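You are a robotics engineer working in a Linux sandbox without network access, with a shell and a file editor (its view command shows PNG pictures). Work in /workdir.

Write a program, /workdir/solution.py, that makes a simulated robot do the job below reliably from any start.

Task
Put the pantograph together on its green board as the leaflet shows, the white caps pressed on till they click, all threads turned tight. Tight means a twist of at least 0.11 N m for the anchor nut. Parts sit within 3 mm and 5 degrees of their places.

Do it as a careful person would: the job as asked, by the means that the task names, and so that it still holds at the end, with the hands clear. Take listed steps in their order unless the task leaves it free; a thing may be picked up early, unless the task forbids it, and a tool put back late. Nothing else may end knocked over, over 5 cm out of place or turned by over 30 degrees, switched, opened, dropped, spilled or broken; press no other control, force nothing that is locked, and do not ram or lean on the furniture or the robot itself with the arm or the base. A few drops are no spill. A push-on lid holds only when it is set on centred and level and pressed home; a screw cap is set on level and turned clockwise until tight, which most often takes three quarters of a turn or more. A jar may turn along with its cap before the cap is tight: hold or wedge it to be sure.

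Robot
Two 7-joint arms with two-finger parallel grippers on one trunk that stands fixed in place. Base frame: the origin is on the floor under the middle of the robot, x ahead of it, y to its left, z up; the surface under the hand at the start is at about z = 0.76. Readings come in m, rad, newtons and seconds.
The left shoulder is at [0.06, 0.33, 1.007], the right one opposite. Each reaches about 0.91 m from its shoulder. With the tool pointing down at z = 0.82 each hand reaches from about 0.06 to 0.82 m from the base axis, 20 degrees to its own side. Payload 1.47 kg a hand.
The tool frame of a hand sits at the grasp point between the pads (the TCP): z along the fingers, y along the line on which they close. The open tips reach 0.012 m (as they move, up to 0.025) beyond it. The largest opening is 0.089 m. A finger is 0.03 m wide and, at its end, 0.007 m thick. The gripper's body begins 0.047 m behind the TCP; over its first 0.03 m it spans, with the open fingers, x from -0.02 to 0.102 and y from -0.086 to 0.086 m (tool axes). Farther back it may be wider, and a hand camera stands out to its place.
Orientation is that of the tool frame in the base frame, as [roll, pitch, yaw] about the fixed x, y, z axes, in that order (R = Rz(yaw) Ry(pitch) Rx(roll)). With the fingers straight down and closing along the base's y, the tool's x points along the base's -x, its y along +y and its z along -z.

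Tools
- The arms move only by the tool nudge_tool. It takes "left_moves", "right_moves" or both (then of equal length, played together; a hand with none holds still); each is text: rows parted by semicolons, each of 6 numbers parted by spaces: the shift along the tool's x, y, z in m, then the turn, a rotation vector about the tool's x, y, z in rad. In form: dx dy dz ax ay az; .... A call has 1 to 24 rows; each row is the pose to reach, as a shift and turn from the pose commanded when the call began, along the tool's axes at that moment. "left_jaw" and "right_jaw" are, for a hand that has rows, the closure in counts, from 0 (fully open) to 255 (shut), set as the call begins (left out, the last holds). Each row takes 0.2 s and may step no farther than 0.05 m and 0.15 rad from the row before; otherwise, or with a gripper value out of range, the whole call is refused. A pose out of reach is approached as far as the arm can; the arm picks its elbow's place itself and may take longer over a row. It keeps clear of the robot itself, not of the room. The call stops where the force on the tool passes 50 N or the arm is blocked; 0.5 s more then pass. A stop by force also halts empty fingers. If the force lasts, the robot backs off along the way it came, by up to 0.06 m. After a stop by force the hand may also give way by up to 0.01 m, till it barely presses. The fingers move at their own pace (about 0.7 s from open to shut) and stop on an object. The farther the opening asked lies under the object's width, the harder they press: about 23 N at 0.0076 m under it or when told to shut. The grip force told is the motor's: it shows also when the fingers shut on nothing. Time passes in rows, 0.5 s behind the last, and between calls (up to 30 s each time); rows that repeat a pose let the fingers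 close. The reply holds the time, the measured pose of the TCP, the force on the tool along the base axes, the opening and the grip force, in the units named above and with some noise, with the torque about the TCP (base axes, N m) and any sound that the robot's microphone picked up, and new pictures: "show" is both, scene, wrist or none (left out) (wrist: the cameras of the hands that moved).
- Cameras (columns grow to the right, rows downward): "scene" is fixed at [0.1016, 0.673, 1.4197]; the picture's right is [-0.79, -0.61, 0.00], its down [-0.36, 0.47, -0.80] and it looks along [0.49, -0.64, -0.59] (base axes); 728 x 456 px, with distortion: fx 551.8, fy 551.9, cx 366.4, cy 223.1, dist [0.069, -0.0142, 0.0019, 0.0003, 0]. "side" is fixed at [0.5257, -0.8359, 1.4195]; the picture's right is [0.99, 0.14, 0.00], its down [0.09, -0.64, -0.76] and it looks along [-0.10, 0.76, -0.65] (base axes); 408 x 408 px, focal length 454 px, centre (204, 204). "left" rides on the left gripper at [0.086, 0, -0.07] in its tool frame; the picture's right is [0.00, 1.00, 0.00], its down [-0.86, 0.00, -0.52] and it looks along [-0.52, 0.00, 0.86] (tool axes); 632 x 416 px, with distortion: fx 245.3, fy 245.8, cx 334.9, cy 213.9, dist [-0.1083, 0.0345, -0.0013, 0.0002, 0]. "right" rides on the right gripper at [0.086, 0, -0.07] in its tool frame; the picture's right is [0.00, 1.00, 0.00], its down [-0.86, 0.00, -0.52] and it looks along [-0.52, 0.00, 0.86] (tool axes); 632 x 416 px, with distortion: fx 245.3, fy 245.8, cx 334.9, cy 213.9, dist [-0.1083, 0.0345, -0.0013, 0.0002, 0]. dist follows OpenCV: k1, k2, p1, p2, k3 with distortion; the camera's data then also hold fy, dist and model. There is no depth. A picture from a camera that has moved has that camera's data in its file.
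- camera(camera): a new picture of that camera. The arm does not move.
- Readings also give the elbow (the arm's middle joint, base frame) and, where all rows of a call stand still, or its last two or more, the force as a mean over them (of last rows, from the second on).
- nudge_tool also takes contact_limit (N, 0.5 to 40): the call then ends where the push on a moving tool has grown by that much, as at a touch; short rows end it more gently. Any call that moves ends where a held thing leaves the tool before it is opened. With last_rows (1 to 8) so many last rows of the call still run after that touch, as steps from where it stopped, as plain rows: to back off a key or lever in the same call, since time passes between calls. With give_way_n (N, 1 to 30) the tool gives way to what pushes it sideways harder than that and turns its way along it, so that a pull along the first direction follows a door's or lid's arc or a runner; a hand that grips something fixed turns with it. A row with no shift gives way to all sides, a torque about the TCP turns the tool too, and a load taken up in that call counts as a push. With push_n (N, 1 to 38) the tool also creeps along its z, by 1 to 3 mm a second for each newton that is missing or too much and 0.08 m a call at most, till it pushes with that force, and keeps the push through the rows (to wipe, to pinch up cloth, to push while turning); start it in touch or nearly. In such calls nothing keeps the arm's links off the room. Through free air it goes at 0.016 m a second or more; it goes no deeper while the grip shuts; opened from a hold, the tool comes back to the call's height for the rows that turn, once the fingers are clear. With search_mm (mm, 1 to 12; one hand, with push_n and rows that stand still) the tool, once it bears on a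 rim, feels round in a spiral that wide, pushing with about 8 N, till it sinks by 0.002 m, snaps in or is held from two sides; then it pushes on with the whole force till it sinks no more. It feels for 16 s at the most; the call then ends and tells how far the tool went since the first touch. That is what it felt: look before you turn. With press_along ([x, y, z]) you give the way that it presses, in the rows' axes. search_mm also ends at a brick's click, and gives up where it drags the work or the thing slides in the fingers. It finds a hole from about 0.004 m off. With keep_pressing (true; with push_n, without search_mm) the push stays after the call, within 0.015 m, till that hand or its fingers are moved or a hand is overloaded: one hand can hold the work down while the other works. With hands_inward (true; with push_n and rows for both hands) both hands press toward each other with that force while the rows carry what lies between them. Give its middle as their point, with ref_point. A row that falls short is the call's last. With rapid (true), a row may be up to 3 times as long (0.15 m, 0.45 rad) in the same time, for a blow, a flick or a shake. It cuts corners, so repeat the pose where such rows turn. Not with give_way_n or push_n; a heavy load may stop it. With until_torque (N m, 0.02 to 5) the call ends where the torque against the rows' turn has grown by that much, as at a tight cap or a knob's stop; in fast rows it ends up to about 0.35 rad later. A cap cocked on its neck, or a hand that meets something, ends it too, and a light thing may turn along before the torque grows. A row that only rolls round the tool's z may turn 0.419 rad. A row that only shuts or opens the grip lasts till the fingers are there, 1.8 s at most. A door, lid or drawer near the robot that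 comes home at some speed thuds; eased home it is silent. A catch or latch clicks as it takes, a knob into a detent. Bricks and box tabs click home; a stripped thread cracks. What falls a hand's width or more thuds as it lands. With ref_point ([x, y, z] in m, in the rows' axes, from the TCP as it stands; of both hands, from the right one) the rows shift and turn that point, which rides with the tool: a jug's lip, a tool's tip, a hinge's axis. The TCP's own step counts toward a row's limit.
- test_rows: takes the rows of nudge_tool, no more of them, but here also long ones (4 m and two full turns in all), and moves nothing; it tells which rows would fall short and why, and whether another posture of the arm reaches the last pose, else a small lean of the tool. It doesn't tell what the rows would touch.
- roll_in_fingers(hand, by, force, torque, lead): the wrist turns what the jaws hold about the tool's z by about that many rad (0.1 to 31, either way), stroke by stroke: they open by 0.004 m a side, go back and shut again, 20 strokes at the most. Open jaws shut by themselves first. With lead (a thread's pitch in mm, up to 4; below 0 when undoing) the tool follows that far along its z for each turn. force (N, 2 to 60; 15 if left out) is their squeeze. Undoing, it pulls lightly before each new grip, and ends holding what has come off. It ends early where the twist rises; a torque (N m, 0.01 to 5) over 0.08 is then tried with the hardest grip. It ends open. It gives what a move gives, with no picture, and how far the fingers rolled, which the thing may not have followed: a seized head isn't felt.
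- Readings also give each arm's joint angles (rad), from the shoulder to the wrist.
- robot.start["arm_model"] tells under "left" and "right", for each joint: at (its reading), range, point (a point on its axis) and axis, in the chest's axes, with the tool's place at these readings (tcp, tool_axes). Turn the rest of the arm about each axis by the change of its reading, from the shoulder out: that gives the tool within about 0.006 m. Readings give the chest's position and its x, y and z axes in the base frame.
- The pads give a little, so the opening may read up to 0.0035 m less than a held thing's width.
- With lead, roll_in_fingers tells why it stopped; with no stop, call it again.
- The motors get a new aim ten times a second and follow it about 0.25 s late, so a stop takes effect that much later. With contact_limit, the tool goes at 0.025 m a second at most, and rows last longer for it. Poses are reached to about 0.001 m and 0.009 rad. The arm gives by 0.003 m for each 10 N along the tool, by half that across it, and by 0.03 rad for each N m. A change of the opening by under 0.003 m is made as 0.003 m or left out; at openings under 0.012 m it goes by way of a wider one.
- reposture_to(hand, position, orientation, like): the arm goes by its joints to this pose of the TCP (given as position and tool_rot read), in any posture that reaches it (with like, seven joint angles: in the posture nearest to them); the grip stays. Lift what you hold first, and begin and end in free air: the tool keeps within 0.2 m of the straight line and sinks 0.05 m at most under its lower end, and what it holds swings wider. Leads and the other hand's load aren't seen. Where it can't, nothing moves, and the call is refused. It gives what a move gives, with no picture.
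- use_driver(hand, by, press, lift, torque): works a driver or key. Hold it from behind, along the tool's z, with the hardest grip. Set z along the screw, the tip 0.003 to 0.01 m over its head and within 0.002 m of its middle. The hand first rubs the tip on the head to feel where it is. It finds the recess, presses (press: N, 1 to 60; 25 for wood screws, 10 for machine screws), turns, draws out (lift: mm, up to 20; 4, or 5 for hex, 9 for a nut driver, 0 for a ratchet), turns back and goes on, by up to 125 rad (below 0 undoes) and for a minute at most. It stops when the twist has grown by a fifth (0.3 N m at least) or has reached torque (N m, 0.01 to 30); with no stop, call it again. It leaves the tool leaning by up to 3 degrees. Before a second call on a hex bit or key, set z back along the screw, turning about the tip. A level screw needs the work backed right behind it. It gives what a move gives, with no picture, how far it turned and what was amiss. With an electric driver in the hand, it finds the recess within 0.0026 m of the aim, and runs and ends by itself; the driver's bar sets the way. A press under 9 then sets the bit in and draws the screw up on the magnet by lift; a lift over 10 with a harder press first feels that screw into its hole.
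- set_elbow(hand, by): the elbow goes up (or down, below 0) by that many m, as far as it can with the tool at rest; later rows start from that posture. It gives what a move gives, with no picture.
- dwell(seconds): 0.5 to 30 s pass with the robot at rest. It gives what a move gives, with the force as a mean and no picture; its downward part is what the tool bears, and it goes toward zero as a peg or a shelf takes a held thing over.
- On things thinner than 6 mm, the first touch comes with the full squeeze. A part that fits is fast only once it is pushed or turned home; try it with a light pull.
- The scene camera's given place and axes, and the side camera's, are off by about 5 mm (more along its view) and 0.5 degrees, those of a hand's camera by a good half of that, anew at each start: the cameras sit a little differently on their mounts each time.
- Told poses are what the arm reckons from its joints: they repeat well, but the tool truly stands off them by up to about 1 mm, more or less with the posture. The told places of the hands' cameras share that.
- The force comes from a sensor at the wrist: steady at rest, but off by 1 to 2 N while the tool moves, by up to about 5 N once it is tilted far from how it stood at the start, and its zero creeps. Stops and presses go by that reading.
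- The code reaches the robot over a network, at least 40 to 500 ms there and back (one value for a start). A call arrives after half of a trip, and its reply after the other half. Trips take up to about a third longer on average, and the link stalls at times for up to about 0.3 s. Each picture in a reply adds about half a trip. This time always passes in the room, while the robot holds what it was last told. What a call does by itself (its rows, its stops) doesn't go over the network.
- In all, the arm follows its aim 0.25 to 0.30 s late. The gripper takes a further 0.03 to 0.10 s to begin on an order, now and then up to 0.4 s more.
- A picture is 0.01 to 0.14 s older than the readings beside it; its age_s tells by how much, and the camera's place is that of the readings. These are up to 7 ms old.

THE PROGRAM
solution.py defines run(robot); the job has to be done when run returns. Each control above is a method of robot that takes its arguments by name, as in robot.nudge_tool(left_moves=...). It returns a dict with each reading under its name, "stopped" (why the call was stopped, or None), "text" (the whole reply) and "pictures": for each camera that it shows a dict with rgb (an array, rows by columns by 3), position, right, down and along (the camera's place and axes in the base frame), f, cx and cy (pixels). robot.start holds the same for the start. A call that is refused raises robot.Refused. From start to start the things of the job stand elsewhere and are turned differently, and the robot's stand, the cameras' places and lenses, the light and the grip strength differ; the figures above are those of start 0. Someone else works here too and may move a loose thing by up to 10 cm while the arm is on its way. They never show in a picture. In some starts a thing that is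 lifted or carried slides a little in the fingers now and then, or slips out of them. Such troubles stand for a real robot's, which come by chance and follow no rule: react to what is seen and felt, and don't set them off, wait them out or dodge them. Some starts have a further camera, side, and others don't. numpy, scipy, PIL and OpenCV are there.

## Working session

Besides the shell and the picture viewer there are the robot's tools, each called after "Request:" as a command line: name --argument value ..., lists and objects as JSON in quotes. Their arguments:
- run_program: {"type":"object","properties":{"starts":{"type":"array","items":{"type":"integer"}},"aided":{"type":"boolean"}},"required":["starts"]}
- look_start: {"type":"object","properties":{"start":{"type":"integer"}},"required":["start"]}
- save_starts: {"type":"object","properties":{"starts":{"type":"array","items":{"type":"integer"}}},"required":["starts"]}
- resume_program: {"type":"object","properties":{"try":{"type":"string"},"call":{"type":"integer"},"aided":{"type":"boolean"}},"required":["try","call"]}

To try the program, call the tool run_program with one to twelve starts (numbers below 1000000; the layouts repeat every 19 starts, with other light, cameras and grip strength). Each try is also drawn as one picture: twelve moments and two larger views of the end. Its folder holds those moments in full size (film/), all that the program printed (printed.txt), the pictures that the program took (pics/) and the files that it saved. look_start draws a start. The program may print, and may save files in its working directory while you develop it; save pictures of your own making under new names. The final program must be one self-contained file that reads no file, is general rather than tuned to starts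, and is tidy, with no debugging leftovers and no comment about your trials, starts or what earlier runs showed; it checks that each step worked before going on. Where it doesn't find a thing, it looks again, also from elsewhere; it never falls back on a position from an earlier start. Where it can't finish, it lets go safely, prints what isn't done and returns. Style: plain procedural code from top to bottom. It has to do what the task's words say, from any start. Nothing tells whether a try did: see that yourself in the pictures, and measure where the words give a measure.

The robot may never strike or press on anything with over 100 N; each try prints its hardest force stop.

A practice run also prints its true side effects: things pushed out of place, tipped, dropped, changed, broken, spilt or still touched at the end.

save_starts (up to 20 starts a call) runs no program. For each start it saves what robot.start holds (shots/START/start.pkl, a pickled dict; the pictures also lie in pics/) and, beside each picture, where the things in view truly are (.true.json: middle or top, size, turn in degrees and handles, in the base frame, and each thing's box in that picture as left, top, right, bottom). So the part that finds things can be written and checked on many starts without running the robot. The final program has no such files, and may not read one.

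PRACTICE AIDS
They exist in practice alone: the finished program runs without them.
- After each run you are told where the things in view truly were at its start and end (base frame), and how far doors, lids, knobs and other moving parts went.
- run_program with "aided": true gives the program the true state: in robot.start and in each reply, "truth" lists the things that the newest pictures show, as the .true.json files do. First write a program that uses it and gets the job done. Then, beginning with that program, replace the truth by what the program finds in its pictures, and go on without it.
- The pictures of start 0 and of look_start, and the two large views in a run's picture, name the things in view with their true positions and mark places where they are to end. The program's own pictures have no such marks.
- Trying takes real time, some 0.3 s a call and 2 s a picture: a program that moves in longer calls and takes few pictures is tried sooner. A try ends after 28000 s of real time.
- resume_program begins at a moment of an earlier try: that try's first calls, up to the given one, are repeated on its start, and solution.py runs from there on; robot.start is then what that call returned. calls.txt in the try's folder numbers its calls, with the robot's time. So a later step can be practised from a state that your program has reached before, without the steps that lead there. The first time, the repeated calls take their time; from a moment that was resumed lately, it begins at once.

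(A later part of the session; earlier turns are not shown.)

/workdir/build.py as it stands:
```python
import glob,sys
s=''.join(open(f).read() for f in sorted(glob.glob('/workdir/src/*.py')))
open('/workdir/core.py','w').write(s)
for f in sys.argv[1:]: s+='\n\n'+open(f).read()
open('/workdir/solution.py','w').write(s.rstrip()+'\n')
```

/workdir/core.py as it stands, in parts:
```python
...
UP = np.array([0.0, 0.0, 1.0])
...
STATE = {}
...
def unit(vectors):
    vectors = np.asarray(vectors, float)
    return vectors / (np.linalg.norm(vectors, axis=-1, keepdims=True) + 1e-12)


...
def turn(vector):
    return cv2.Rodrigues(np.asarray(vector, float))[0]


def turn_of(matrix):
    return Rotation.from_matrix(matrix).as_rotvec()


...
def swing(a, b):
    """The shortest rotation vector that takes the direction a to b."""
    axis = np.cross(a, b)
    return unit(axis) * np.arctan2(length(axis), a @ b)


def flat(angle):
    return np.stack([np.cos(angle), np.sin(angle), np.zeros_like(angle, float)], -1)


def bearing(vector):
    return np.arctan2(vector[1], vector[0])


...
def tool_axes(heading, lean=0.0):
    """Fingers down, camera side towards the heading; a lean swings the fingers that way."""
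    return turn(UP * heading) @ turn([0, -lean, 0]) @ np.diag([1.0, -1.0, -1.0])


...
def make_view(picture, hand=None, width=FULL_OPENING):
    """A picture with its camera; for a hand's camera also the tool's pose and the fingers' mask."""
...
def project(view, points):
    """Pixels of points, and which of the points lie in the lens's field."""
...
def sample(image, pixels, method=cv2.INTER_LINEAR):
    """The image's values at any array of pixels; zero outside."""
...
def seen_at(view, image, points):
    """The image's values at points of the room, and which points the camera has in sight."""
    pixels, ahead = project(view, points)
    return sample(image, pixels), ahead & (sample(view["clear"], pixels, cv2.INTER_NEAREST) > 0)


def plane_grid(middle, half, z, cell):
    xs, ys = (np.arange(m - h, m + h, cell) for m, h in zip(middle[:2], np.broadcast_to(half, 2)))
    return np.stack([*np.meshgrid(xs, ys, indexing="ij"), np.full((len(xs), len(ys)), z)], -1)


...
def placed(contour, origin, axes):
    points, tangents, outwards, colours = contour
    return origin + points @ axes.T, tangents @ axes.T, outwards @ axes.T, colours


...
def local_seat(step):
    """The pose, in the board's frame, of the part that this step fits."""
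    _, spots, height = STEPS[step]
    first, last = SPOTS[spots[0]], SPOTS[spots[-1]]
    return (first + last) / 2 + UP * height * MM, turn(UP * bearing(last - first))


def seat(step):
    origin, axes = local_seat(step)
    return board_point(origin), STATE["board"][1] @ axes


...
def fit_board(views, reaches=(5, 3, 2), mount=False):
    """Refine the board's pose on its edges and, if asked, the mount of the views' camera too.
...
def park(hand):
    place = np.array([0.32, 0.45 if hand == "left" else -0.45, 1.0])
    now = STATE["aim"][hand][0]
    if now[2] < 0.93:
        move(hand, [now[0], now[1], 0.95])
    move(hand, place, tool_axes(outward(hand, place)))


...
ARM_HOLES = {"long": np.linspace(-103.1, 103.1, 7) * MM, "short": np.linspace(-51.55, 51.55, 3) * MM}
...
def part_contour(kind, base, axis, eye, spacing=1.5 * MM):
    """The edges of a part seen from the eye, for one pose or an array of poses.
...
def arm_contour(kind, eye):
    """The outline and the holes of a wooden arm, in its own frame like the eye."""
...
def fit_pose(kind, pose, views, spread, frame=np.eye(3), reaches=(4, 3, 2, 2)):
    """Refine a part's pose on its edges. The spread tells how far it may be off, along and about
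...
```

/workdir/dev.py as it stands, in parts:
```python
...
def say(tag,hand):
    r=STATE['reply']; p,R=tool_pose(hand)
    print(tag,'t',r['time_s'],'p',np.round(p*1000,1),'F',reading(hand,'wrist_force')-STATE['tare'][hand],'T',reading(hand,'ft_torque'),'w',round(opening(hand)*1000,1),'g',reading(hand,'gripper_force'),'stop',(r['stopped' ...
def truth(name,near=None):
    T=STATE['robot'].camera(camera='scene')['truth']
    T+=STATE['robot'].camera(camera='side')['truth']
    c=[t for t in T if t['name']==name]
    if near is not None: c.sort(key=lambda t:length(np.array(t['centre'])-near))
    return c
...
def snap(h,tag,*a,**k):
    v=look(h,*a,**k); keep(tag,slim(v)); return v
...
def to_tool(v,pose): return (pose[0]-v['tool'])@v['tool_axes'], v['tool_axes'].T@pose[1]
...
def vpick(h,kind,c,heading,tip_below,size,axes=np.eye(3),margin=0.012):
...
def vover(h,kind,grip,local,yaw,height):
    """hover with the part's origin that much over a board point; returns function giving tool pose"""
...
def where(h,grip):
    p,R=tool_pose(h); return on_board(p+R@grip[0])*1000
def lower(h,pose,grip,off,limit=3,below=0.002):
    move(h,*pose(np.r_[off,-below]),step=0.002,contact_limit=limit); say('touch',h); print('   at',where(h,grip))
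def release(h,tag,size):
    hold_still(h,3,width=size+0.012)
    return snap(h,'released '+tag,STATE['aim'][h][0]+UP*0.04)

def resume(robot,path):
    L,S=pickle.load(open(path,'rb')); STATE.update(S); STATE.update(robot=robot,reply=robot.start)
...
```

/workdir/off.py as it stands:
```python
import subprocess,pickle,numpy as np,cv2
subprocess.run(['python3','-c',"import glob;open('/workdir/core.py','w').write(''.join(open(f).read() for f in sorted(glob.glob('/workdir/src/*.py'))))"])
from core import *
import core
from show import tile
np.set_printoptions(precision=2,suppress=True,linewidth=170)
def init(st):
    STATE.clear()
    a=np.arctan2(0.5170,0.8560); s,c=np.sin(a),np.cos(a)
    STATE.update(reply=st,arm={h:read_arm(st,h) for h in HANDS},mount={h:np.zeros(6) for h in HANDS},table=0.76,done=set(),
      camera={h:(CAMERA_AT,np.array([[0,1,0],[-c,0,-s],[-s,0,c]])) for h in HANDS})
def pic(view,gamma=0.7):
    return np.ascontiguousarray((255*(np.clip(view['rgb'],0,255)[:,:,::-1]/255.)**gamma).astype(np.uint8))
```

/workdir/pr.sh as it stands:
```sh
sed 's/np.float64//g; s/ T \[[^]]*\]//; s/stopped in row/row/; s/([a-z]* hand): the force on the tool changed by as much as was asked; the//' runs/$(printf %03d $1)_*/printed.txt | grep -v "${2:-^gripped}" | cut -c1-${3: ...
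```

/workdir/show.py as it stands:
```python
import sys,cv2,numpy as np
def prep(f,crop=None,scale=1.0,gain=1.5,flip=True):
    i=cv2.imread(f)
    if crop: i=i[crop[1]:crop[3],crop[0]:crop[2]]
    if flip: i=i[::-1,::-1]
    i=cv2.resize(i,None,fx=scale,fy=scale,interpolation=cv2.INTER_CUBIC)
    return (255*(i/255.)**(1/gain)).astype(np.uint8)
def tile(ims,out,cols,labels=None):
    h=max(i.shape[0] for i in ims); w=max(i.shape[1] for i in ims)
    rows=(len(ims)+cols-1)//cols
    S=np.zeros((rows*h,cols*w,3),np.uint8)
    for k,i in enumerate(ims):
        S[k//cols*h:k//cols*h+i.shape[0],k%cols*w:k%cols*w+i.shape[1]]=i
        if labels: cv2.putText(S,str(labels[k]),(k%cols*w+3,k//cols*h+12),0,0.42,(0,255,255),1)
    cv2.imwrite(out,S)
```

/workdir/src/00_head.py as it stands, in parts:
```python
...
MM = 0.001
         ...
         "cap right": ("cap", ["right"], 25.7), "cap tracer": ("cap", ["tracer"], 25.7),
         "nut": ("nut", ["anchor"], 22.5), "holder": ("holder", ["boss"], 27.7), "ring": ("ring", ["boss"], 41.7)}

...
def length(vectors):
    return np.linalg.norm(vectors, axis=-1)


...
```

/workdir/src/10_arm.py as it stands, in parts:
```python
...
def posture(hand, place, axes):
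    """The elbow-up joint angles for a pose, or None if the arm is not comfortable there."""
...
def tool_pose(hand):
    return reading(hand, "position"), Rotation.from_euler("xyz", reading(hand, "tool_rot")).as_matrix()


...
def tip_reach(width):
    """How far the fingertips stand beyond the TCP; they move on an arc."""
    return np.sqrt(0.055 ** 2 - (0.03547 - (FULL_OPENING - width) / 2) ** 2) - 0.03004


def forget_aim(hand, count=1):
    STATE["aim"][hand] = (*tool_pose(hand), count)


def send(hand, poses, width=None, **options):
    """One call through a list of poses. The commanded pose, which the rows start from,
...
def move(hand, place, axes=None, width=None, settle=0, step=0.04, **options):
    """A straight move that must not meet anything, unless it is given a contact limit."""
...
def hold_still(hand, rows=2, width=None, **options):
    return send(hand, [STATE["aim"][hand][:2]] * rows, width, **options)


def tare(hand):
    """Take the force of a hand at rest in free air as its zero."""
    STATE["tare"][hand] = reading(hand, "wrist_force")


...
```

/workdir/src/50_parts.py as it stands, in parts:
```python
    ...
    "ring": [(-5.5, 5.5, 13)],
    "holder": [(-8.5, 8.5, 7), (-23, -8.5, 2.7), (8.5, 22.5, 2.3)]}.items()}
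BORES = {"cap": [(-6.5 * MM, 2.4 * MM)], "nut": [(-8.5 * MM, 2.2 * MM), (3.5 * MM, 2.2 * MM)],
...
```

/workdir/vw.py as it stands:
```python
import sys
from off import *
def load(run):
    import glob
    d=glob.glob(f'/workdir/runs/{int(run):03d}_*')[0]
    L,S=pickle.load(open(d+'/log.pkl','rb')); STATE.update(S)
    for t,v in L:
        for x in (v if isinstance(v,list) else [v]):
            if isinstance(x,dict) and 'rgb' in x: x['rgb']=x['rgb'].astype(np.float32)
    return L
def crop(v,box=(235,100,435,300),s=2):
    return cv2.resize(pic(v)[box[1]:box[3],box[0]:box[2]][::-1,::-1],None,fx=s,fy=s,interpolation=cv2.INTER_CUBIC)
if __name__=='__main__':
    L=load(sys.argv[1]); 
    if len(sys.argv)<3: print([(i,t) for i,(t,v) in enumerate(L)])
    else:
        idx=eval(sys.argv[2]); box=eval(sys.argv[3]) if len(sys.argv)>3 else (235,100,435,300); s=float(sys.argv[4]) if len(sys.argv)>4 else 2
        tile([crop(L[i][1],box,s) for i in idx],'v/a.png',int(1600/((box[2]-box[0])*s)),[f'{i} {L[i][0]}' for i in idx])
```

```bash
cd /workdir && sh pr.sh 17 "^gripped\|in hand\|seen" | head -34
```

```text
   lifted [-0.22 -0.11 20.9 ] [-0.   -0.04 -0.05] 0.91034317
   board ((0.7458563535911602), (7.122544619975198e-05)) [-0.67  1.17 -0.18] [-4.76 -0.02 -2.55]
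   board ((0.7743506493506493), (5.668763370060701e-05)) [-0.06  0.02 -0.12] [-2.14  0.45  1.25]
touch t 337.8 p [617.   17.1 819.4] F [-0.1  0.   0.9] w 18.0 g 27.7 stop row 7   [] at [84.11  0.1  26.52]
press t 341.7 p [617.1  17.  818.3] F [-0.6 -0.1  1.4] w 18.0 g 28.4 stop row 15  ['heard: snap'] at [84.18  0.01 25.42]
top [0.617, 0.016, 0.798]
   lifted [-0.08 -0.06 21.72] [-0.    0.1   0.02] 0.5938538
   board ((0.7561643835616438), (5.311007703376821e-05)) [-0.09 -0.94  0.03] [ 3.62 -1.26 -0.49]
   board ((0.7946428571428571), (3.7080417418441437e-05)) [ 0.06 -0.07  0.06] [-0.28  1.2  -0.45]
touch t 369.2 p [541.7  86.5 820.7] F [-0.9 -0.5  0.6] w 17.7 g 28.2 stop row 7   [] at [ 3.87 64.81 26.89]
press t 373.5 p [543.5  87.4 820.2] F [-0.9 -0.7  1.3] w 18.0 g 28.0 stop row 17  [] at [ 5.82 66.03 26.4 ]
left [0.542, 0.087, 0.799]
   lifted [-0.5  -0.12 25.48] [0.   0.06 0.09] 0.60061926
   board ((0.7706855791962175), (5.074475309310796e-05)) [-0.06  0.78  0.21] [-2.41  0.67 -1.01]
   board ((0.7631917631917632), (3.5205116179573245e-05)) [ 0.28 -0.04  0.01] [-0.44  1.    0.1 ]
touch t 399.6 p [532.7 -40.8 829.8] F [-0.4 -0.6  0.7] w 17.7 g 27.9 stop row 6   [] at [  2.96 -63.69  31.62]
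give t 402.9 p [532.3 -41.5 823.8] F [-1.6 -1.8  5.4] w 17.7 g 27.7 stop  [] at [  2.63 -64.39  25.62]
press t 406.3 p [532.7 -41.8 822.7] F [-1.9 -2.2  2.7] w 17.7 g 28.0 stop row 13  ['heard: snap'] at [  3.01 -64.76  24.52]
right [0.533, -0.043, 0.798]
   lifted [-0.53 -0.02 20.68] [0.   0.09 0.11] 0.6664873
   board ((0.7637795275590551), (5.500562800212e-05)) [ 0.28 -0.35 -0.38] [ 0.25 -2.46 -1.46]
   board ((0.7375), (3.8967948381583845e-05)) [-0.04  0.14  0.17] [ 0.46 -0.67  0.54]
touch t 431.3 p [455.9  28.3 819.2] F [ 0.  -0.7  1. ] w 17.7 g 27.9 stop row 7   [] at [-78.43  -0.13  26.3 ]
press t 435.0 p [456.9  28.1 817.9] F [ 1.1 -0.1  1.3] w 17.7 g 28.0 stop row 14  ['heard: snap'] at [-77.23  -0.18  24.99]
tracer [0.457, 0.028, 0.798]
   lifted [ 0.73 -0.07 21.97] [-0.01  0.13  0.02] 0.83456796
   board ((0.6997319034852547), (6.94245630789112e-05)) [-0.44 -0.47  0.  ] [ 3.24  0.94 -1.44]
   board ((0.723404255319149), (4.8919407479059646e-05)) [0.04 0.14 0.03] [-0.71  1.21 -0.29]
touch t 461.1 p [465.2 156.9 820.6] F [ 0.4 -0.3  0. ] w 21.7 g 27.9 stop row 8   [] at [-77.34 129.64  26.36]
give t 463.5 p [465.2 156.9 820.5] F [1.1 1.  2.5] w 21.7 g 28.0 stop  [] at [-77.3  129.66  26.26]
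roll t 513.7 p [466.5 158.3 818.8] F [-0.2 -0.2 -0.1] w 32.5 g 0.2 stop  ['fingers rolled: 12.008', 'strokes: 6'] at [-76.46 131.27  24.56] {'name': 'anchor nut', 'centre': [0.466, 0.158, 0.796], 'size': [0.022, 0.022, 0.012], 'yaw': -152.0, 'tilt': 0, 'foot_top_z': [0.79, 0.802]}
roll t 555.0 p [466.5 157.4 817.1] F [-0.2  0.   0.1] w 31.6 g 0.1 stop  ['fingers rolled: 12.008', 'strokes: 5'] at [-76.84 129.18  22.87] {'name': 'anchor nut', 'centre': [0.466, 0.157, 0.794], 'size': [0.022, 0.022, 0.012], 'yaw': -120.0, 'tilt': 0, 'foot_top_z': [0.788, 0.8]}
247 566.3 s nudge_tool
```

```bash
cd /workdir && tail -14 runs/017_start25/calls.txt | tr '\n' ';'; cat > x2.py <<'E'
def main(robot):
    resume(robot,'/workdir/runs/017_start25/log.pkl')
    h='right'; forget_aim(h); say('start',h)
    for k in range(3):
        STATE['reply']=robot.roll_in_fingers(hand=h,by=12,lead=0.8,torque=0.16); forget_aim(h); say('roll',h); print(truth('anchor nut')[0])
        if len(STATE['reply'])!=len(robot.start) or STATE['reply']['fingers rolled']<11.9: break
    print({k:v for k,v in STATE['reply'].items() if not k.startswith(('left','right','chest','text','pict','truth'))})
    for tq in (0.16,0.25):
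        STATE['reply']=robot.roll_in_fingers(hand=h,by=2,lead=0.8,torque=tq); forget_aim(h); say('roll',h); print(truth('anchor nut')[0],truth('setting board')[0])
    hold_still(h,4,width=0); say('grip',h)
    p,R,_=STATE['aim'][h]
    send(h,[(p,R@turn(UP*0.02*k)) for k in range(1,20)],until_torque=0.15); say('twist',h); print(turn_of(R.T@tool_pose(h)[1]))
    hold_still(h,4); say('still',h)
    release(h,'nut',0.022)
    park(h)
E
python3 build.py dev.py x2.py
```

```text
234 463.5 s nudge_tool;235 464.8 s nudge_tool;236 513.7 s roll_in_fingers;237 514.0 s camera;238 514.4 s camera;239 515.8 s nudge_tool;240 555.0 s roll_in_fingers;241 555.4 s camera;242 555.9 s camera;243 557.2 s nudge_tool;244 558.8 s nudge_tool;245 560.7 s nudge_tool;246 562.3 s nudge_tool;247 566.3 s nudge_tool;
```

Request:
resume_program --try "017_start25" --call 243 --aided true

```text
start 25: the program ran to its end; ended at 670 s after 23 calls; force stops 0; side effects: none; picture: runs/018_start25/film.png
truly, at the start (base frame, m): setting board middle [0.534, 0.022, 0.778], turned -94.0 degrees; pivot foot middle [0.566, -0.225, 0.782], turned -91.0 degrees; pivot foot middle [0.445, -0.207, 0.782], turned 34.0 degrees; pivot foot middle [0.622, -0.366, 0.782], turned -74.0 degrees; tracer foot middle [0.466, -0.323, 0.782], turned -130.0 degrees; long arm middle [0.511, 0.405, 0.776], turned 0.0 degrees; long arm middle [0.51, 0.355, 0.776], turned 0.0 degrees; short arm middle [0.51, 0.305, 0.776], turned 0.0 degrees; short arm middle [0.51, 0.255, 0.776], turned 0.0 degrees; lead holder middle [0.584, -0.342, 0.773], turned -24.0 degrees; ring weight middle [0.396, -0.315, 0.771], turned 80.0 degrees; pivot cap middle [0.526, -0.252, 0.772], turned 113.0 degrees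; pivot cap middle [0.392, -0.237, 0.772], turned 55.0 degrees; pivot cap middle [0.671, -0.253, 0.766], turned 169.0 degrees; pivot cap middle [0.565, -0.175, 0.772], turned 28.0 degrees; anchor nut middle [0.494, -0.207, 0.772], turned -172.0 degrees
truly, at the end (base frame, m): setting board middle [0.535, 0.022, 0.778], turned -94.0 degrees; pivot foot middle [0.617, 0.016, 0.783], turned -89.0 degrees; pivot foot middle [0.543, 0.087, 0.783], turned 33.0 degrees; pivot foot middle [0.533, -0.043, 0.783], turned -71.0 degrees; tracer foot middle [0.458, 0.028, 0.783], turned -130.0 degrees; long arm middle [0.543, 0.087, 0.783], turned -43.0 degrees; long arm middle [0.533, -0.043, 0.789], turned 35.0 degrees; short arm middle [0.495, -0.007, 0.783], turned -43.0 degrees; short arm middle [0.5, 0.057, 0.788], turned 35.0 degrees; lead holder middle [0.584, -0.342, 0.773], turned -24.0 degrees; ring weight middle [0.396, -0.315, 0.771], turned 80.0 degrees; pivot cap middle [0.617, 0.016, 0.798], turned 113.0 degrees; pivot cap middle [0.542, 0.086, 0.799], turned 46.0 degrees; pivot cap middle [0.533, -0.043, 0.798], turned 169.0 degrees; pivot cap middle [0.458, 0.028, 0.798], turned 30.0 degrees; anchor nut middle [0.467, 0.157, 0.792], turned -173.0 degrees
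start t 557.2 p [466.4 157.6 816.7] F [-0.4 -0.1  0.2] T [-0.01 -0.01  0.  ] w 31.6 g 0.1 stop  []
roll t 605.5 p [467.4 157.4 815.4] F [-0.3 -0.2  0. ] T [ 0.01 -0.01  0.  ] w 31.6 g 0.0 stop  ['fingers rolled: 12.008', 'strokes: 5']
{'name': 'anchor nut', 'centre': [0.467, 0.157, 0.793], 'size': [0.022, 0.022, 0.012], 'yaw': -88.0, 'tilt': 0, 'foot_top_z': [0.787, 0.799]}
roll t 628.6 p [467.4 157.  815.3] F [-0.2 -0.1 -0.2] T [0.   0.01 0.01] w 31.6 g 0.0 stop the twist at the wrist rose to the torque asked for ['fingers rolled: 1.1', 'strokes: 3']
{'name': 'anchor nut', 'centre': [0.467, 0.157, 0.792], 'size': [0.022, 0.022, 0.012], 'yaw': -172.0, 'tilt': 0, 'foot_top_z': [0.786, 0.798]}
{'stopped': 'the twist at the wrist rose to the torque asked for', 'time_s': 628.6, 'fingers rolled': 1.1, 'strokes': 3}
roll t 641.1 p [467.3 157.  815.3] F [-0.4  0.  -0.2] T [-0.03 -0.01  0.  ] w 31.6 g 0.0 stop the twist at the wrist rose to the torque asked for ['fingers rolled: 0.017', 'strokes: 2']
{'name': 'anchor nut', 'centre': [0.467, 0.157, 0.792], 'size': [0.022, 0.022, 0.012], 'yaw': -173.0, 'tilt': 0, 'foot_top_z': [0.786, 0.798]} {'name': 'setting board', 'centre': [0.535, 0.022, 0.778], 'size': [0.32, 0.22, 0.037], 'yaw': -94.0, 'tilt': 0, 'foot_top_z': [0.76, 0.797]}
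roll t 653.9 p [467.  156.9 815.3] F [-0.5 -0.5  0. ] T [ 0.06 -0.03  0.  ] w 31.6 g 0.1 stop the twist at the wrist rose to the torque asked for ['fingers rolled: 0.017', 'strokes: 2']
{'name': 'anchor nut', 'centre': [0.467, 0.157, 0.792], 'size': [0.022, 0.022, 0.012], 'yaw': -173.0, 'tilt': 0, 'foot_top_z': [0.786, 0.798]} {'name': 'setting board', 'centre': [0.535, 0.022, 0.778], 'size': [0.32, 0.22, 0.037], 'yaw': -94.0, 'tilt': 0, 'foot_top_z': [0.76, 0.797]}
grip t 657.4 p [467.1 156.9 815.3] F [-0.4 -0.5  0.2] T [ 0.05 -0.02  0.06] w 20.5 g 28.0 stop  []
twist t 658.6 p [467.  156.9 815.3] F [-0.4 -0.2  0. ] T [ 0.02 -0.01  0.04] w 20.8 g 27.8 stop stopped in row 2 (right hand): the torque grew by the amount asked; the commanded pose is  []
[0. 0. 0.]
still t 660.2 p [467.  156.9 815.3] F [-0.5 -0.3 -0.1] T [ 0.02 -0.03  0.1 ] w 20.8 g 27.8 stop  []
```

```bash
cd /workdir && cat > x2.py <<'E'
def main(robot):
    resume(robot,'/workdir/runs/018_start25/log.pkl')
    h='right'; STATE['done']|={'cap left','cap top','cap right','cap tracer','nut'}
    c=np.array([0.5838,-0.3425,0.773]); ax=flat(np.radians(66.4)); pose=(c,turn(swing(UP,ax)))
    V=[]
    move(h,[c[0],c[1],0.86],tool_axes(-1.0),width=0.026)
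    for hd,lean in ((-0.4,0),(-1.98,0.2)):
        V.append(snap(h,'holder',[c[0],c[1],0.825],tool_axes(hd,lean)))
    pose,q=fit_pose('holder',pose,V,[.005,.005,.002,.1,.1,.1]); print(pose[0]*1000,pose[1][:,2],q)
    R=tool_axes(bearing(-pose[1][:,2]),np.radians(55))
    off=np.array([-0.0098,0,tip_reach(0.014)-0.003])
    g=pose[0]-R@off
    snap(h,'pre',g+UP*0.03,R); tare(h)
    move(h,g,R,settle=2,step=0.005,contact_limit=5); say('at',h)
    hold_still(h,4,width=0); say('grip',h)
    v=snap(h,'gripped'); pose,q=fit_pose('holder',pose,[v],[.003,.003,.0002,.02,.02,.05]); grip=to_tool(v,pose); print(grip[0]*1000,grip[1][:,2],q)
    v=snap(h,'lifted',g+UP*0.08)
    Rp=tool_axes(np.radians(-60),np.radians(-35)); Rp=turn(swing(Rp@grip[1][:,2],UP))@Rp
    t=lambda z: seat('holder')[0]+UP*z-Rp@grip[0]
    print(posture(h,t(0),Rp))
    move(h,[t(0)[0],t(0)[1],0.89],Rp)
    v=snap(h,'over',t(0.045)); print(fit_board([v],(8,5,3,2)),STATE['board'][0])
    v2=snap(h,'near',t(0.022)); print(fit_board([v,v2]),STATE['board'][0]); tare(h)
    move(h,t(0.0),step=0.002,contact_limit=3); say('touch',h); print('   at',where(h,grip))
    snap(h,'down')
    hold_still(h,3,width=0.026)
    snap(h,'open'); print(truth('lead holder'))
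    snap(h,'up',STATE['aim'][h][0]+UP*0.04)
    grip=vpick(h,'ring',(0.396,-0.315,0.7715),0.3,0.004,0.026)
    pose=vover(h,'ring',grip,local_seat('ring')[0],None,0.018)
    lower(h,pose,grip,(0.002,0))
    hold_still(h,8,push_n=3,give_way_n=1); say('give',h); print('   at',where(h,grip))
    release(h,'ring',0.026); print(truth('ring weight'),truth('lead holder'))
    park(h)
E
python3 build.py dev.py x2.py; tail -1 runs/018_start25/calls.txt
```

```text
266 669.5 s nudge_tool
```

Request:
resume_program --try "018_start25" --call 266 --aided true

```text
start 25: the program ran to its end; ended at 743 s after 38 calls; force stops 0; side effects: none; picture: runs/019_start25/film.png
truly, at the start (base frame, m): setting board middle [0.534, 0.022, 0.778], turned -94.0 degrees; pivot foot middle [0.566, -0.225, 0.782], turned -91.0 degrees; pivot foot middle [0.445, -0.207, 0.782], turned 34.0 degrees; pivot foot middle [0.622, -0.366, 0.782], turned -74.0 degrees; tracer foot middle [0.466, -0.323, 0.782], turned -130.0 degrees; long arm middle [0.511, 0.405, 0.776], turned 0.0 degrees; long arm middle [0.51, 0.355, 0.776], turned 0.0 degrees; short arm middle [0.51, 0.305, 0.776], turned 0.0 degrees; short arm middle [0.51, 0.255, 0.776], turned 0.0 degrees; lead holder middle [0.584, -0.342, 0.773], turned -24.0 degrees; ring weight middle [0.396, -0.315, 0.771], turned 80.0 degrees; pivot cap middle [0.526, -0.252, 0.772], turned 113.0 degrees; pivot cap middle [0.392, -0.237, 0.772], turned 55.0 degrees; pivot cap middle [0.671, -0.253, 0.766], turned 169.0 degrees; pivot cap middle [0.565, -0.175, 0.772], turned 28.0 degrees; anchor nut middle [0.494, -0.207, 0.772], turned -172.0 degrees
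truly, at the end (base frame, m): setting board middle [0.535, 0.022, 0.778], turned -94.0 degrees; pivot foot middle [0.618, 0.016, 0.783], turned -90.0 degrees; pivot foot middle [0.533, -0.043, 0.783], turned -72.0 degrees; tracer foot middle [0.458, 0.028, 0.783], turned -130.0 degrees; long arm middle [0.543, 0.086, 0.783], turned -43.0 degrees; long arm middle [0.532, -0.043, 0.789], turned 34.0 degrees; short arm middle [0.495, -0.007, 0.783], turned -43.0 degrees; short arm middle [0.5, 0.057, 0.788], turned 35.0 degrees; lead holder middle [0.42, -0.069, 0.779], turned -166.0 degrees; ring weight middle [0.448, -0.101, 0.797], turned 88.0 degrees; pivot cap middle [0.618, 0.016, 0.798], turned 112.0 degrees; pivot cap middle [0.542, 0.086, 0.799], turned 46.0 degrees; pivot cap middle [0.533, -0.043, 0.798], turned 169.0 degrees; pivot cap middle [0.458, 0.028, 0.798], turned 30.0 degrees; anchor nut middle [0.467, 0.157, 0.792], turned -173.0 degrees; parts board middle [0.51, 0.33, 0.767], turned -90.0 degrees
truly, parts that move: plain ear cup turns from 0 (shut) to 95 (open) degrees: 0 at the start, 0 to 0 on the way, 0 at the end
[ 582.4  -342.27  773.19] [ 0.42  0.91 -0.04] 0.79614365
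at t 684.1 p [ 587.8 -330.5  793.6] F [0.1 0.  0. ] T [ 0.28 -0.42  0.4 ] w 25.7 g 0.1 stop  []
grip t 686.2 p [ 587.8 -330.5  793.7] F [-0.1  0.   0. ] T [ 0.27 -0.43  0.42] w 13.6 g 28.2 stop  []
[-10.43   0.5   22.32] [-0.6  -0.03 -0.8 ] 0.6717931
[0.03 0.33 0.21 2.18 0.7  0.96 0.77]
(np.float64(0.70020964360587), np.float64(0.00016889778752563552)) [0.53 0.02 0.77]
(np.float64(0.6351209253417456), np.float64(0.00012441877084206572)) [0.53 0.02 0.77]
touch t 699.1 p [ 458.6 -119.   826.4] F [ 0.2 -0.3  0.4] T [0.15 0.16 0.06] w 13.6 g 27.9 stop stopped in row 6 (right hand): the force on the tool changed by as much as was asked; the  []
   at [ -77.   -129.49   42.4 ]
[{'name': 'lead holder', 'centre': [0.444, -0.103, 0.814], 'size': [0.014, 0.014, 0.048], 'yaw': 18.0, 'tilt': 167, 'foot_top_z': [0.789, 0.84]}, {'name': 'lead holder', 'centre': [0.444, -0.103, 0.814], 'size': [0.014, 0.014, 0.048], 'yaw': 18.0, 'tilt': 167, 'foot_top_z': [0.789, 0.84]}]
ring seen [-0.64  0.15  0.05] 0.83322936
gripped t 716.0 p [ 395.4 -315.2  792. ] F [-0.1  0.1 -0.1] T [0.03 0.03 0.01] w 23.9 g 27.8 stop  []
   in hand [-0.15 -0.04 21.16] 0.6639125
   lifted [ 0.03 -0.33 21.16] [-0.03 -0.05  0.02] 0.6405929
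   board (np.float64(0.6907630522088354), np.float64(0.00011330961077282067)) [-0.71 -0.6  -0.19] [-0.38 -0.73 -4.28]
   board (np.float64(0.6533613445378151), np.float64(7.908678096331609e-05)) [-0.11  0.39 -0.22] [-1.7 -0.5 -0.4]
touch t 730.8 p [ 447.7 -100.7  832.8] F [ 0.1  0.2 -0.3] T [0.05 0.02 0.  ] w 23.9 g 28.3 stop  []
   at [ -75.49 -129.68   39.53]
give t 733.2 p [ 447.9 -100.8  824.1] F [ 0.2  0.1 -0.1] T [0.06 0.04 0.02] w 23.9 g 28.3 stop  []
   at [ -75.27 -129.75   30.83]
[{'name': 'ring weight', 'centre': [0.448, -0.101, 0.797], 'size': [0.026, 0.026, 0.011], 'yaw': 88.0, 'tilt': 0, 'foot_top_z': [0.791, 0.802]}, {'name': 'ring weight', 'centre': [0.448, -0.101, 0.797], 'size': [0.026, 0.026, 0.011], 'yaw': 88.0, 'tilt': 0, 'foot_top_z': [0.791, 0.802]}] [{'name': 'lead holder', 'centre': [0.42, -0.069, 0.779], 'size': [0.014, 0.014, 0.048], 'yaw': -166.0, 'tilt': 89, 'foot_top_z': [0.77, 0.788]}, {'name': 'lead holder', 'centre': [0.42, -0.069, 0.779], 'size': [0.014, 0.014, 0.048], 'yaw': -166.0, 'tilt': 89, 'foot_top_z': [0.77, 0.788]}]
```

```bash
cd /workdir && python3 vw.py 19; python3 vw.py 19 "range(2,len(L))" "(255,150,415,340)" 1.6
```

```text
[(0, 'holder'), (1, 'holder'), (2, 'pre'), (3, 'gripped'), (4, 'lifted'), (5, 'over'), (6, 'near'), (7, 'down'), (8, 'open'), (9, 'up'), (10, 'above ring'), (11, 'gripped ring'), (12, 'lifted ring'), (13, 'over ring'), (14, 'near ring'), (15, 'released ring')]
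```

View /workdir/v/a.png

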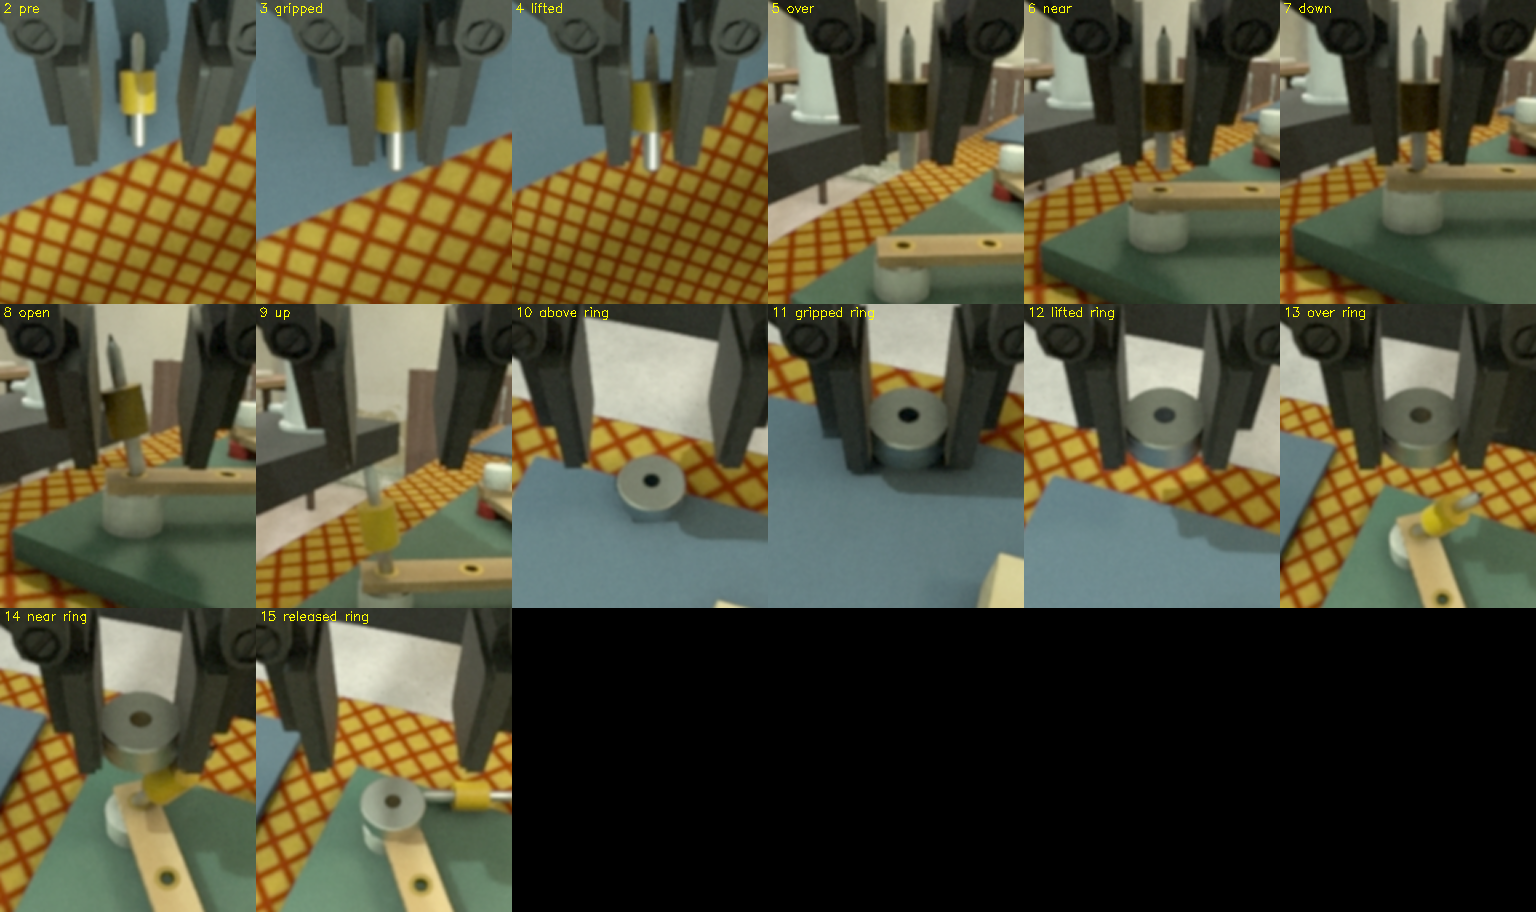

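```bash
cd /workdir && sed -i 's/"holder": \[(-8.5, 8.5, 7), (-23, -8.5, 2.7), (8.5, 22.5, 2.3)\]/"holder": [(-8.5, 8.5, 7), (-22, -8.5, 2.4), (-25.5, -22, 1.0), (8.5, 22.5, 2.7)]/' src/50_parts.py && sed -i 's/np.radians(66.4)/np.radians(246.4)/; s/(-1.98,0.2)/(1.15,0.2)/' x2.py && python3 build.py dev.py x2.py
```

```text
(no output)
```

Request:
resume_program --try "018_start25" --call 266 --aided true

```text
start 25: the program ran to its end; ended at 744 s after 38 calls; force stops 0; side effects: none; picture: runs/020_start25/film.png
truly, at the start (base frame, m): setting board middle [0.534, 0.022, 0.778], turned -94.0 degrees; pivot foot middle [0.566, -0.225, 0.782], turned -91.0 degrees; pivot foot middle [0.445, -0.207, 0.782], turned 34.0 degrees; pivot foot middle [0.622, -0.366, 0.782], turned -74.0 degrees; tracer foot middle [0.466, -0.323, 0.782], turned -130.0 degrees; long arm middle [0.511, 0.405, 0.776], turned 0.0 degrees; long arm middle [0.51, 0.355, 0.776], turned 0.0 degrees; short arm middle [0.51, 0.305, 0.776], turned 0.0 degrees; short arm middle [0.51, 0.255, 0.776], turned 0.0 degrees; lead holder middle [0.584, -0.342, 0.773], turned -24.0 degrees; ring weight middle [0.396, -0.315, 0.771], turned 80.0 degrees; pivot cap middle [0.526, -0.252, 0.772], turned 113.0 degrees; pivot cap middle [0.392, -0.237, 0.772], turned 55.0 degrees; pivot cap middle [0.671, -0.253, 0.766], turned 169.0 degrees; pivot cap middle [0.565, -0.175, 0.772], turned 28.0 degrees; anchor nut middle [0.494, -0.207, 0.772], turned -172.0 degrees
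truly, at the end (base frame, m): setting board middle [0.535, 0.022, 0.778], turned -94.0 degrees; pivot foot middle [0.617, 0.016, 0.783], turned -89.0 degrees; pivot foot middle [0.533, -0.043, 0.783], turned -71.0 degrees; tracer foot middle [0.458, 0.028, 0.783], turned -130.0 degrees; long arm middle [0.543, 0.087, 0.783], turned -43.0 degrees; long arm middle [0.533, -0.043, 0.788], turned 35.0 degrees; short arm middle [0.495, -0.007, 0.783], turned -43.0 degrees; short arm middle [0.5, 0.057, 0.788], turned 35.0 degrees; lead holder middle [0.448, -0.102, 0.798], turned -139.0 degrees; ring weight middle [0.449, -0.102, 0.813], turned 85.0 degrees; pivot cap middle [0.617, 0.016, 0.798], turned 113.0 degrees; pivot cap middle [0.542, 0.086, 0.799], turned 46.0 degrees; pivot cap middle [0.533, -0.043, 0.798], turned 169.0 degrees; pivot cap middle [0.458, 0.028, 0.798], turned 30.0 degrees; anchor nut middle [0.467, 0.157, 0.792], turned -173.0 degrees; parts board middle [0.51, 0.33, 0.767], turned -90.0 degrees
[ 582.51 -342.15  773.45] [-0.4  -0.91 -0.04] 0.6817811
at t 684.1 p [ 578.  -353.4  794.4] F [0.1 0.2 0.1] T [0.35 0.1  0.34] w 25.7 g 0.0 stop  []
grip t 686.2 p [ 577.9 -353.4  794.4] F [0.  0.2 0.1] T [0.35 0.1  0.33] w 13.6 g 28.1 stop  []
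[-10.92   0.05  21.98] [-0.61  0.01 -0.8 ] 0.72062963
[0.03 0.35 0.21 2.15 0.67 0.98 0.8 ]
(np.float64(0.6764705882352942), np.float64(0.00016482043034446667)) [0.53 0.02 0.77]
(np.float64(0.6111696522655427), np.float64(0.00012411146575243309)) [0.53 0.02 0.77]
touch t 701.1 p [ 459.  -120.9  812. ] F [ 0.7 -0.6  0.4] T [0.15 0.16 0.05] w 13.6 g 27.9 stop stopped in row 11 (right hand): the force on the tool changed by as much as was asked; the []
   at [ -76.47 -131.09   28.97]
[{'name': 'lead holder', 'centre': [0.448, -0.102, 0.798], 'size': [0.014, 0.014, 0.048], 'yaw': -139.0, 'tilt': 0, 'foot_top_z': [0.774, 0.822]}, {'name': 'lead holder', 'centre': [0.448, -0.102, 0.798], 'size': [0.014, 0.014, 0.048], 'yaw': -139.0, 'tilt': 0, 'foot_top_z': [0.774, 0.822]}]
ring seen [-0.67  0.06  0.  ] 0.84886724
gripped t 717.7 p [ 395.1 -314.6  792.2] F [ 0.1 -0.5  0.3] T [0.11 0.   0.01] w 23.9 g 28.0 stop  []
   in hand [-0.12 -0.21 21.39] 0.73839843
   lifted [-0.   -0.53 21.39] [-0.03 -0.05  0.06] 0.72261703
   board (np.float64(0.8704453441295547), np.float64(0.00010085456725477411)) [-0.42 -0.46  0.29] [-0.04 -0.35 -1.73]
   board (np.float64(0.8456659619450317), np.float64(6.759219013974793e-05)) [0.04 0.07 0.01] [-2.62 -0.35  1.14]
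touch t 731.6 p [ 448.6 -102.   833.5] F [ 0.1  0.1 -0.3] T [0.04 0.03 0.01] w 23.9 g 27.4 stop  []
   at [ -75.54 -130.38   39.38]
give t 734.0 p [ 448.6 -102.3  833.3] F [0.3 1.4 2.9] T [0.08 0.03 0.  ] w 23.9 g 28.1 stop  []
   at [ -75.51 -130.63   39.18]
[{'name': 'ring weight', 'centre': [0.449, -0.102, 0.813], 'size': [0.026, 0.026, 0.011], 'yaw': 85.0, 'tilt': 0, 'foot_top_z': [0.807, 0.818]}, {'name': 'ring weight', 'centre': [0.449, -0.102, 0.813], 'size': [0.026, 0.026, 0.011], 'yaw': 85.0, 'tilt': 0, 'foot_top_z': [0.807, 0.818]}] [{'name': 'lead holder', 'centre': [0.448, -0.102, 0.798], 'size': [0.014, 0.014, 0.048], 'yaw': -139.0, 'tilt': 0, 'foot_top_z': [0.774, 0.822]}, {'name': 'lead holder', 'centre': [0.448, -0.102, 0.798], 'size': [0.014, 0.014, 0.048], 'yaw': -139.0, 'tilt': 0, 'foot_top_z': [0.774, 0.822]}]
```

```bash
cd /workdir && python3 vw.py 20 "[3,6,7,8,9,13,14,15]" "(275,170,395,330)" 1.66
```

```text
(no output)
```

View /workdir/v/a.png

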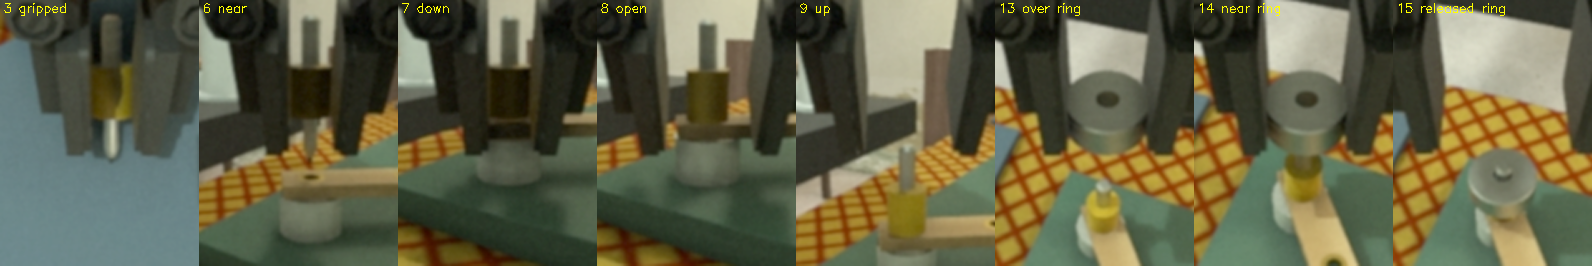

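```bash
cd /workdir && python3 - <<'E'
s=open('src/50_parts.py').read()
s=s.replace('[(-8.5, 8.5, 7), (-22, -8.5, 2.4), (-25.5, -22, 1.0), (8.5, 22.5, 2.7)]','[(-8, 8, 7), (-21, -8, 2.4), (-25, -21, 1.0), (8, 23, 2.7)]')
open('src/50_parts.py','w').write(s)
s=open('src/00_head.py').read().replace('["boss"], 27.7)','["boss"], 27.1)').replace('["boss"], 41.7)','["boss"], 40.6)')
open('src/00_head.py','w').write(s)
E
cat > t.py <<'E'
from off import *
import json
ims=[]
for s in range(19):
    st=pickle.load(open(f'shots/{s}/start.pkl','rb')); init(st)
    T={}
    for c in ('scene','side','left','right'):
        for t in json.load(open(f'shots/{s}/pics/000_{c}.true.json'))['things']: T[(t['name'],tuple(t['centre']))]=t
    T=list(T.values())
    o=np.array([t for t in T if t['name']=='setting board'][0]['centre'])
    sm=np.array([t['centre'] for t in T if 'arm' not in t['name'] and 'board' not in t['name']])-o
    d=length(sm[:,None]-sm[None])+np.eye(len(sm))
    print(s,(sm.min(0)[:2]*1000).round(),(sm.max(0)[:2]*1000).round(),'min dist',round(d.min()*1000),[(t['name'][-6:],t['tilt']) for t in T if t['tilt']>2 and not (t['name']=='lead holder' and abs(t['tilt']-90)<3)])
    g=plane_grid([o[0]+0.04,o[1]],[0.24,0.6],0.763,3*MM)
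    v=make_view(st['pictures']['side']); im,ok=seen_at(v,v['rgb'],g)
    v=make_view(st['pictures']['scene']); im2,ok2=seen_at(v,v['rgb'],g)
    im=np.where((g[...,1:2]<o[1]+0.1)&ok[...,None],im,im2)
    ims.append(pic({'rgb':im})[::-1,::-1])
tile(ims,'v/a.png',4,list(range(19)))
E
python3 t.py
```

```text
0 [-140. -407.] [ 107. -184.] min dist 46 [('t foot', 21), ('ot cap', 25), ('or nut', 90)]
1 [-148. -406.] [ 124. -188.] min dist 55 [('holder', 111), ('ot cap', 34)]
2 [ -90. -406.] [ 145. -198.] min dist 47 []
3 [-151. -404.] [  98. -183.] min dist 52 [('t foot', 26), ('or nut', 45)]
4 [-126. -390.] [ 147. -200.] min dist 48 [('t foot', 23)]
5 [-124. -396.] [ 159. -190.] min dist 50 [('t foot', 90)]
6 [-142. -388.] [ 137. -197.] min dist 46 []
7 [-133. -413.] [ 147. -209.] min dist 40 [('r foot', 21), ('ot cap', 25)]
8 [-146. -377.] [ 143. -175.] min dist 34 [('t foot', 21)]
9 [-150. -398.] [  99. -190.] min dist 45 [('t foot', 29), ('weight', 16), ('ot cap', 90)]
10 [-138. -402.] [ 122. -261.] min dist 27 [('r foot', 20), ('ot cap', 90), ('or nut', 8)]
11 [-142. -412.] [ 122. -188.] min dist 52 [('t foot', 29), ('r foot', 18), ('ot cap', 30), ('ot cap', 85)]
12 [-113. -423.] [ 175. -187.] min dist 45 [('r foot', 90)]
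13 [-133. -365.] [ 148. -205.] min dist 43 []
14 [-139. -404.] [ 109. -195.] min dist 36 [('r foot', 15), ('weight', 15)]
15 [-113. -391.] [ 159. -187.] min dist 55 [('t foot', 20), ('ot cap', 24)]
16 [-106. -400.] [ 143. -214.] min dist 41 []
17 [-139. -325.] [ 156. -174.] min dist 54 []
18 [-171. -383.] [  89. -198.] min dist 45 []
```

View /workdir/v/a.png

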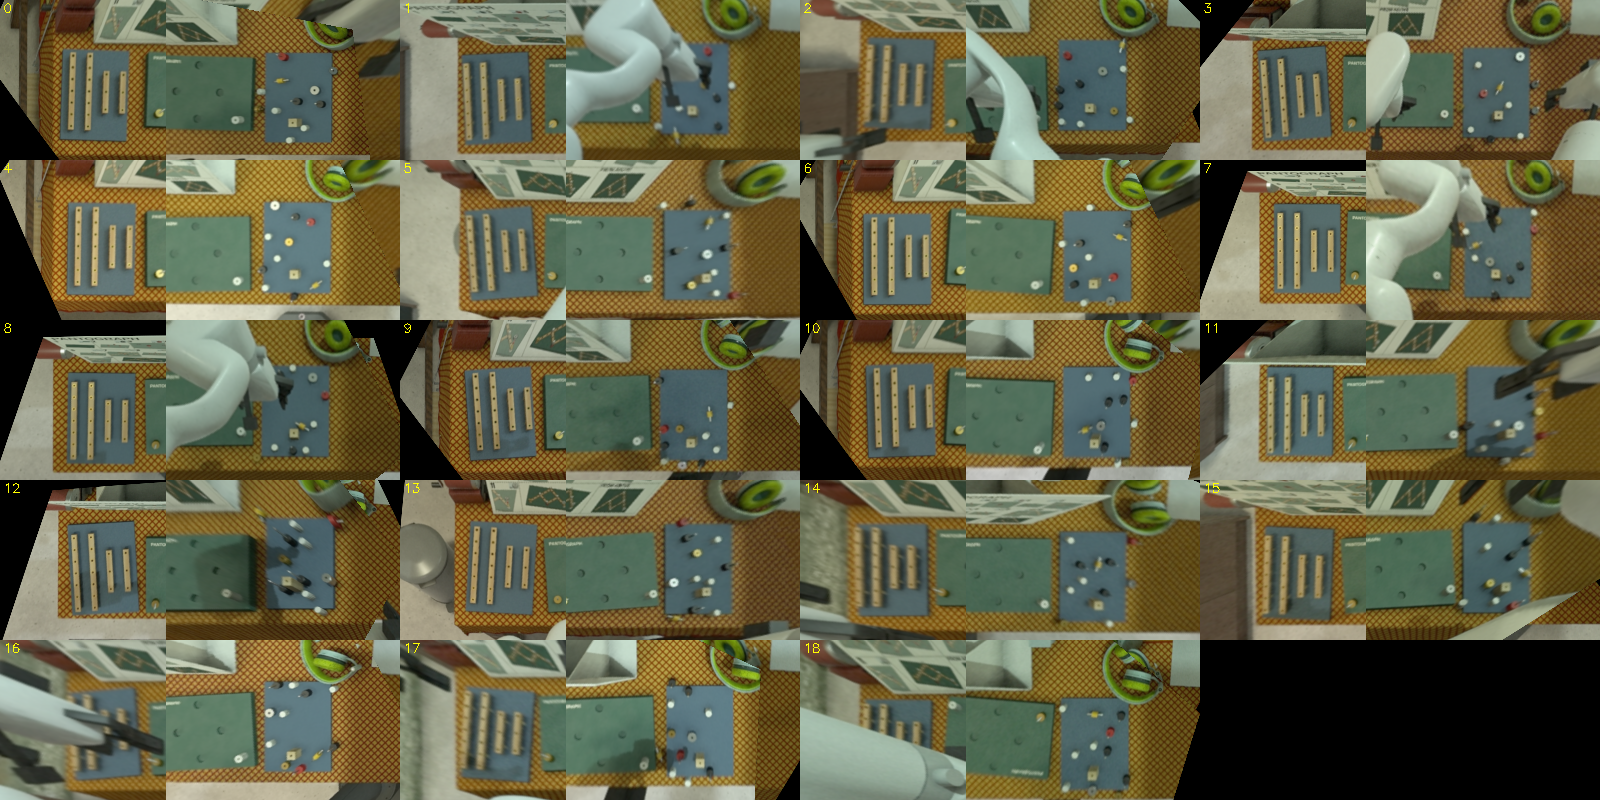

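```bash
cd /workdir && cat >> vw.py <<'E'
def overlay(v,kind,pose,half=22,res=0.2,centre=None):
    c=pose[0] if centre is None else centre; d=unit(c-v['place']); r=v['axes'][0]*-1; r=unit(r-d*(r@d)); dn=np.cross(d,r)
    g=np.arange(-half,half,res)*MM
    im=pic({'rgb':sample(v['rgb'],project(v,c+g[None,:,None]*r+g[:,None,None]*dn)[0],cv2.INTER_CUBIC)},0.6)
    if kind is None: return im
    if kind in ARM_HOLES: P=placed(arm_contour(kind,(v['place']-pose[0])@pose[1]),*pose)[0]; vis=ol=np.ones(len(P),bool)
    else: P,T,O,vis,ol=part_contour(kind,pose[0],pose[1][:,2],v['place'])
    X=v['place']+(P-v['place'])*(length(c-v['place'])/((P-v['place'])@d))[:,None]-c
    for x,a,b in zip(X,vis,ol):
        if a: cv2.circle(im,(int(round((x@r/MM+half)/res)),int(round((x@dn/MM+half)/res))),0,(255,0,255) if b else (255,255,0),-1)
    return im
E
cat > t.py <<'E'
from vw import *
L=load(13)
ims=[];lab=[]
for i,(t,v) in enumerate(L):
    if t in('above tracer','above foot'):
        kind=t.split()[1]
        for k in (1,2,4):
            w=L[i+k][1]
            if k==1: z=(w['tool'][2]-0.773)
            pose=(w['tool']+w['tool_axes']@[0,0,z],np.eye(3))
            pose,q=fit_pose(kind,pose,[w],[.003,.001,.0001,.001,.001,.02],w['tool_axes'])
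            ims.append(overlay(w,kind,pose,26,0.2)); lab.append(f"{L[i+k][0]} {((pose[0]-w['tool'])@w['tool_axes'])[0]*1000:.1f}")
tile(ims,'v/a.png',6,lab)
E
python3 t.py
```

```text
(no output)
```

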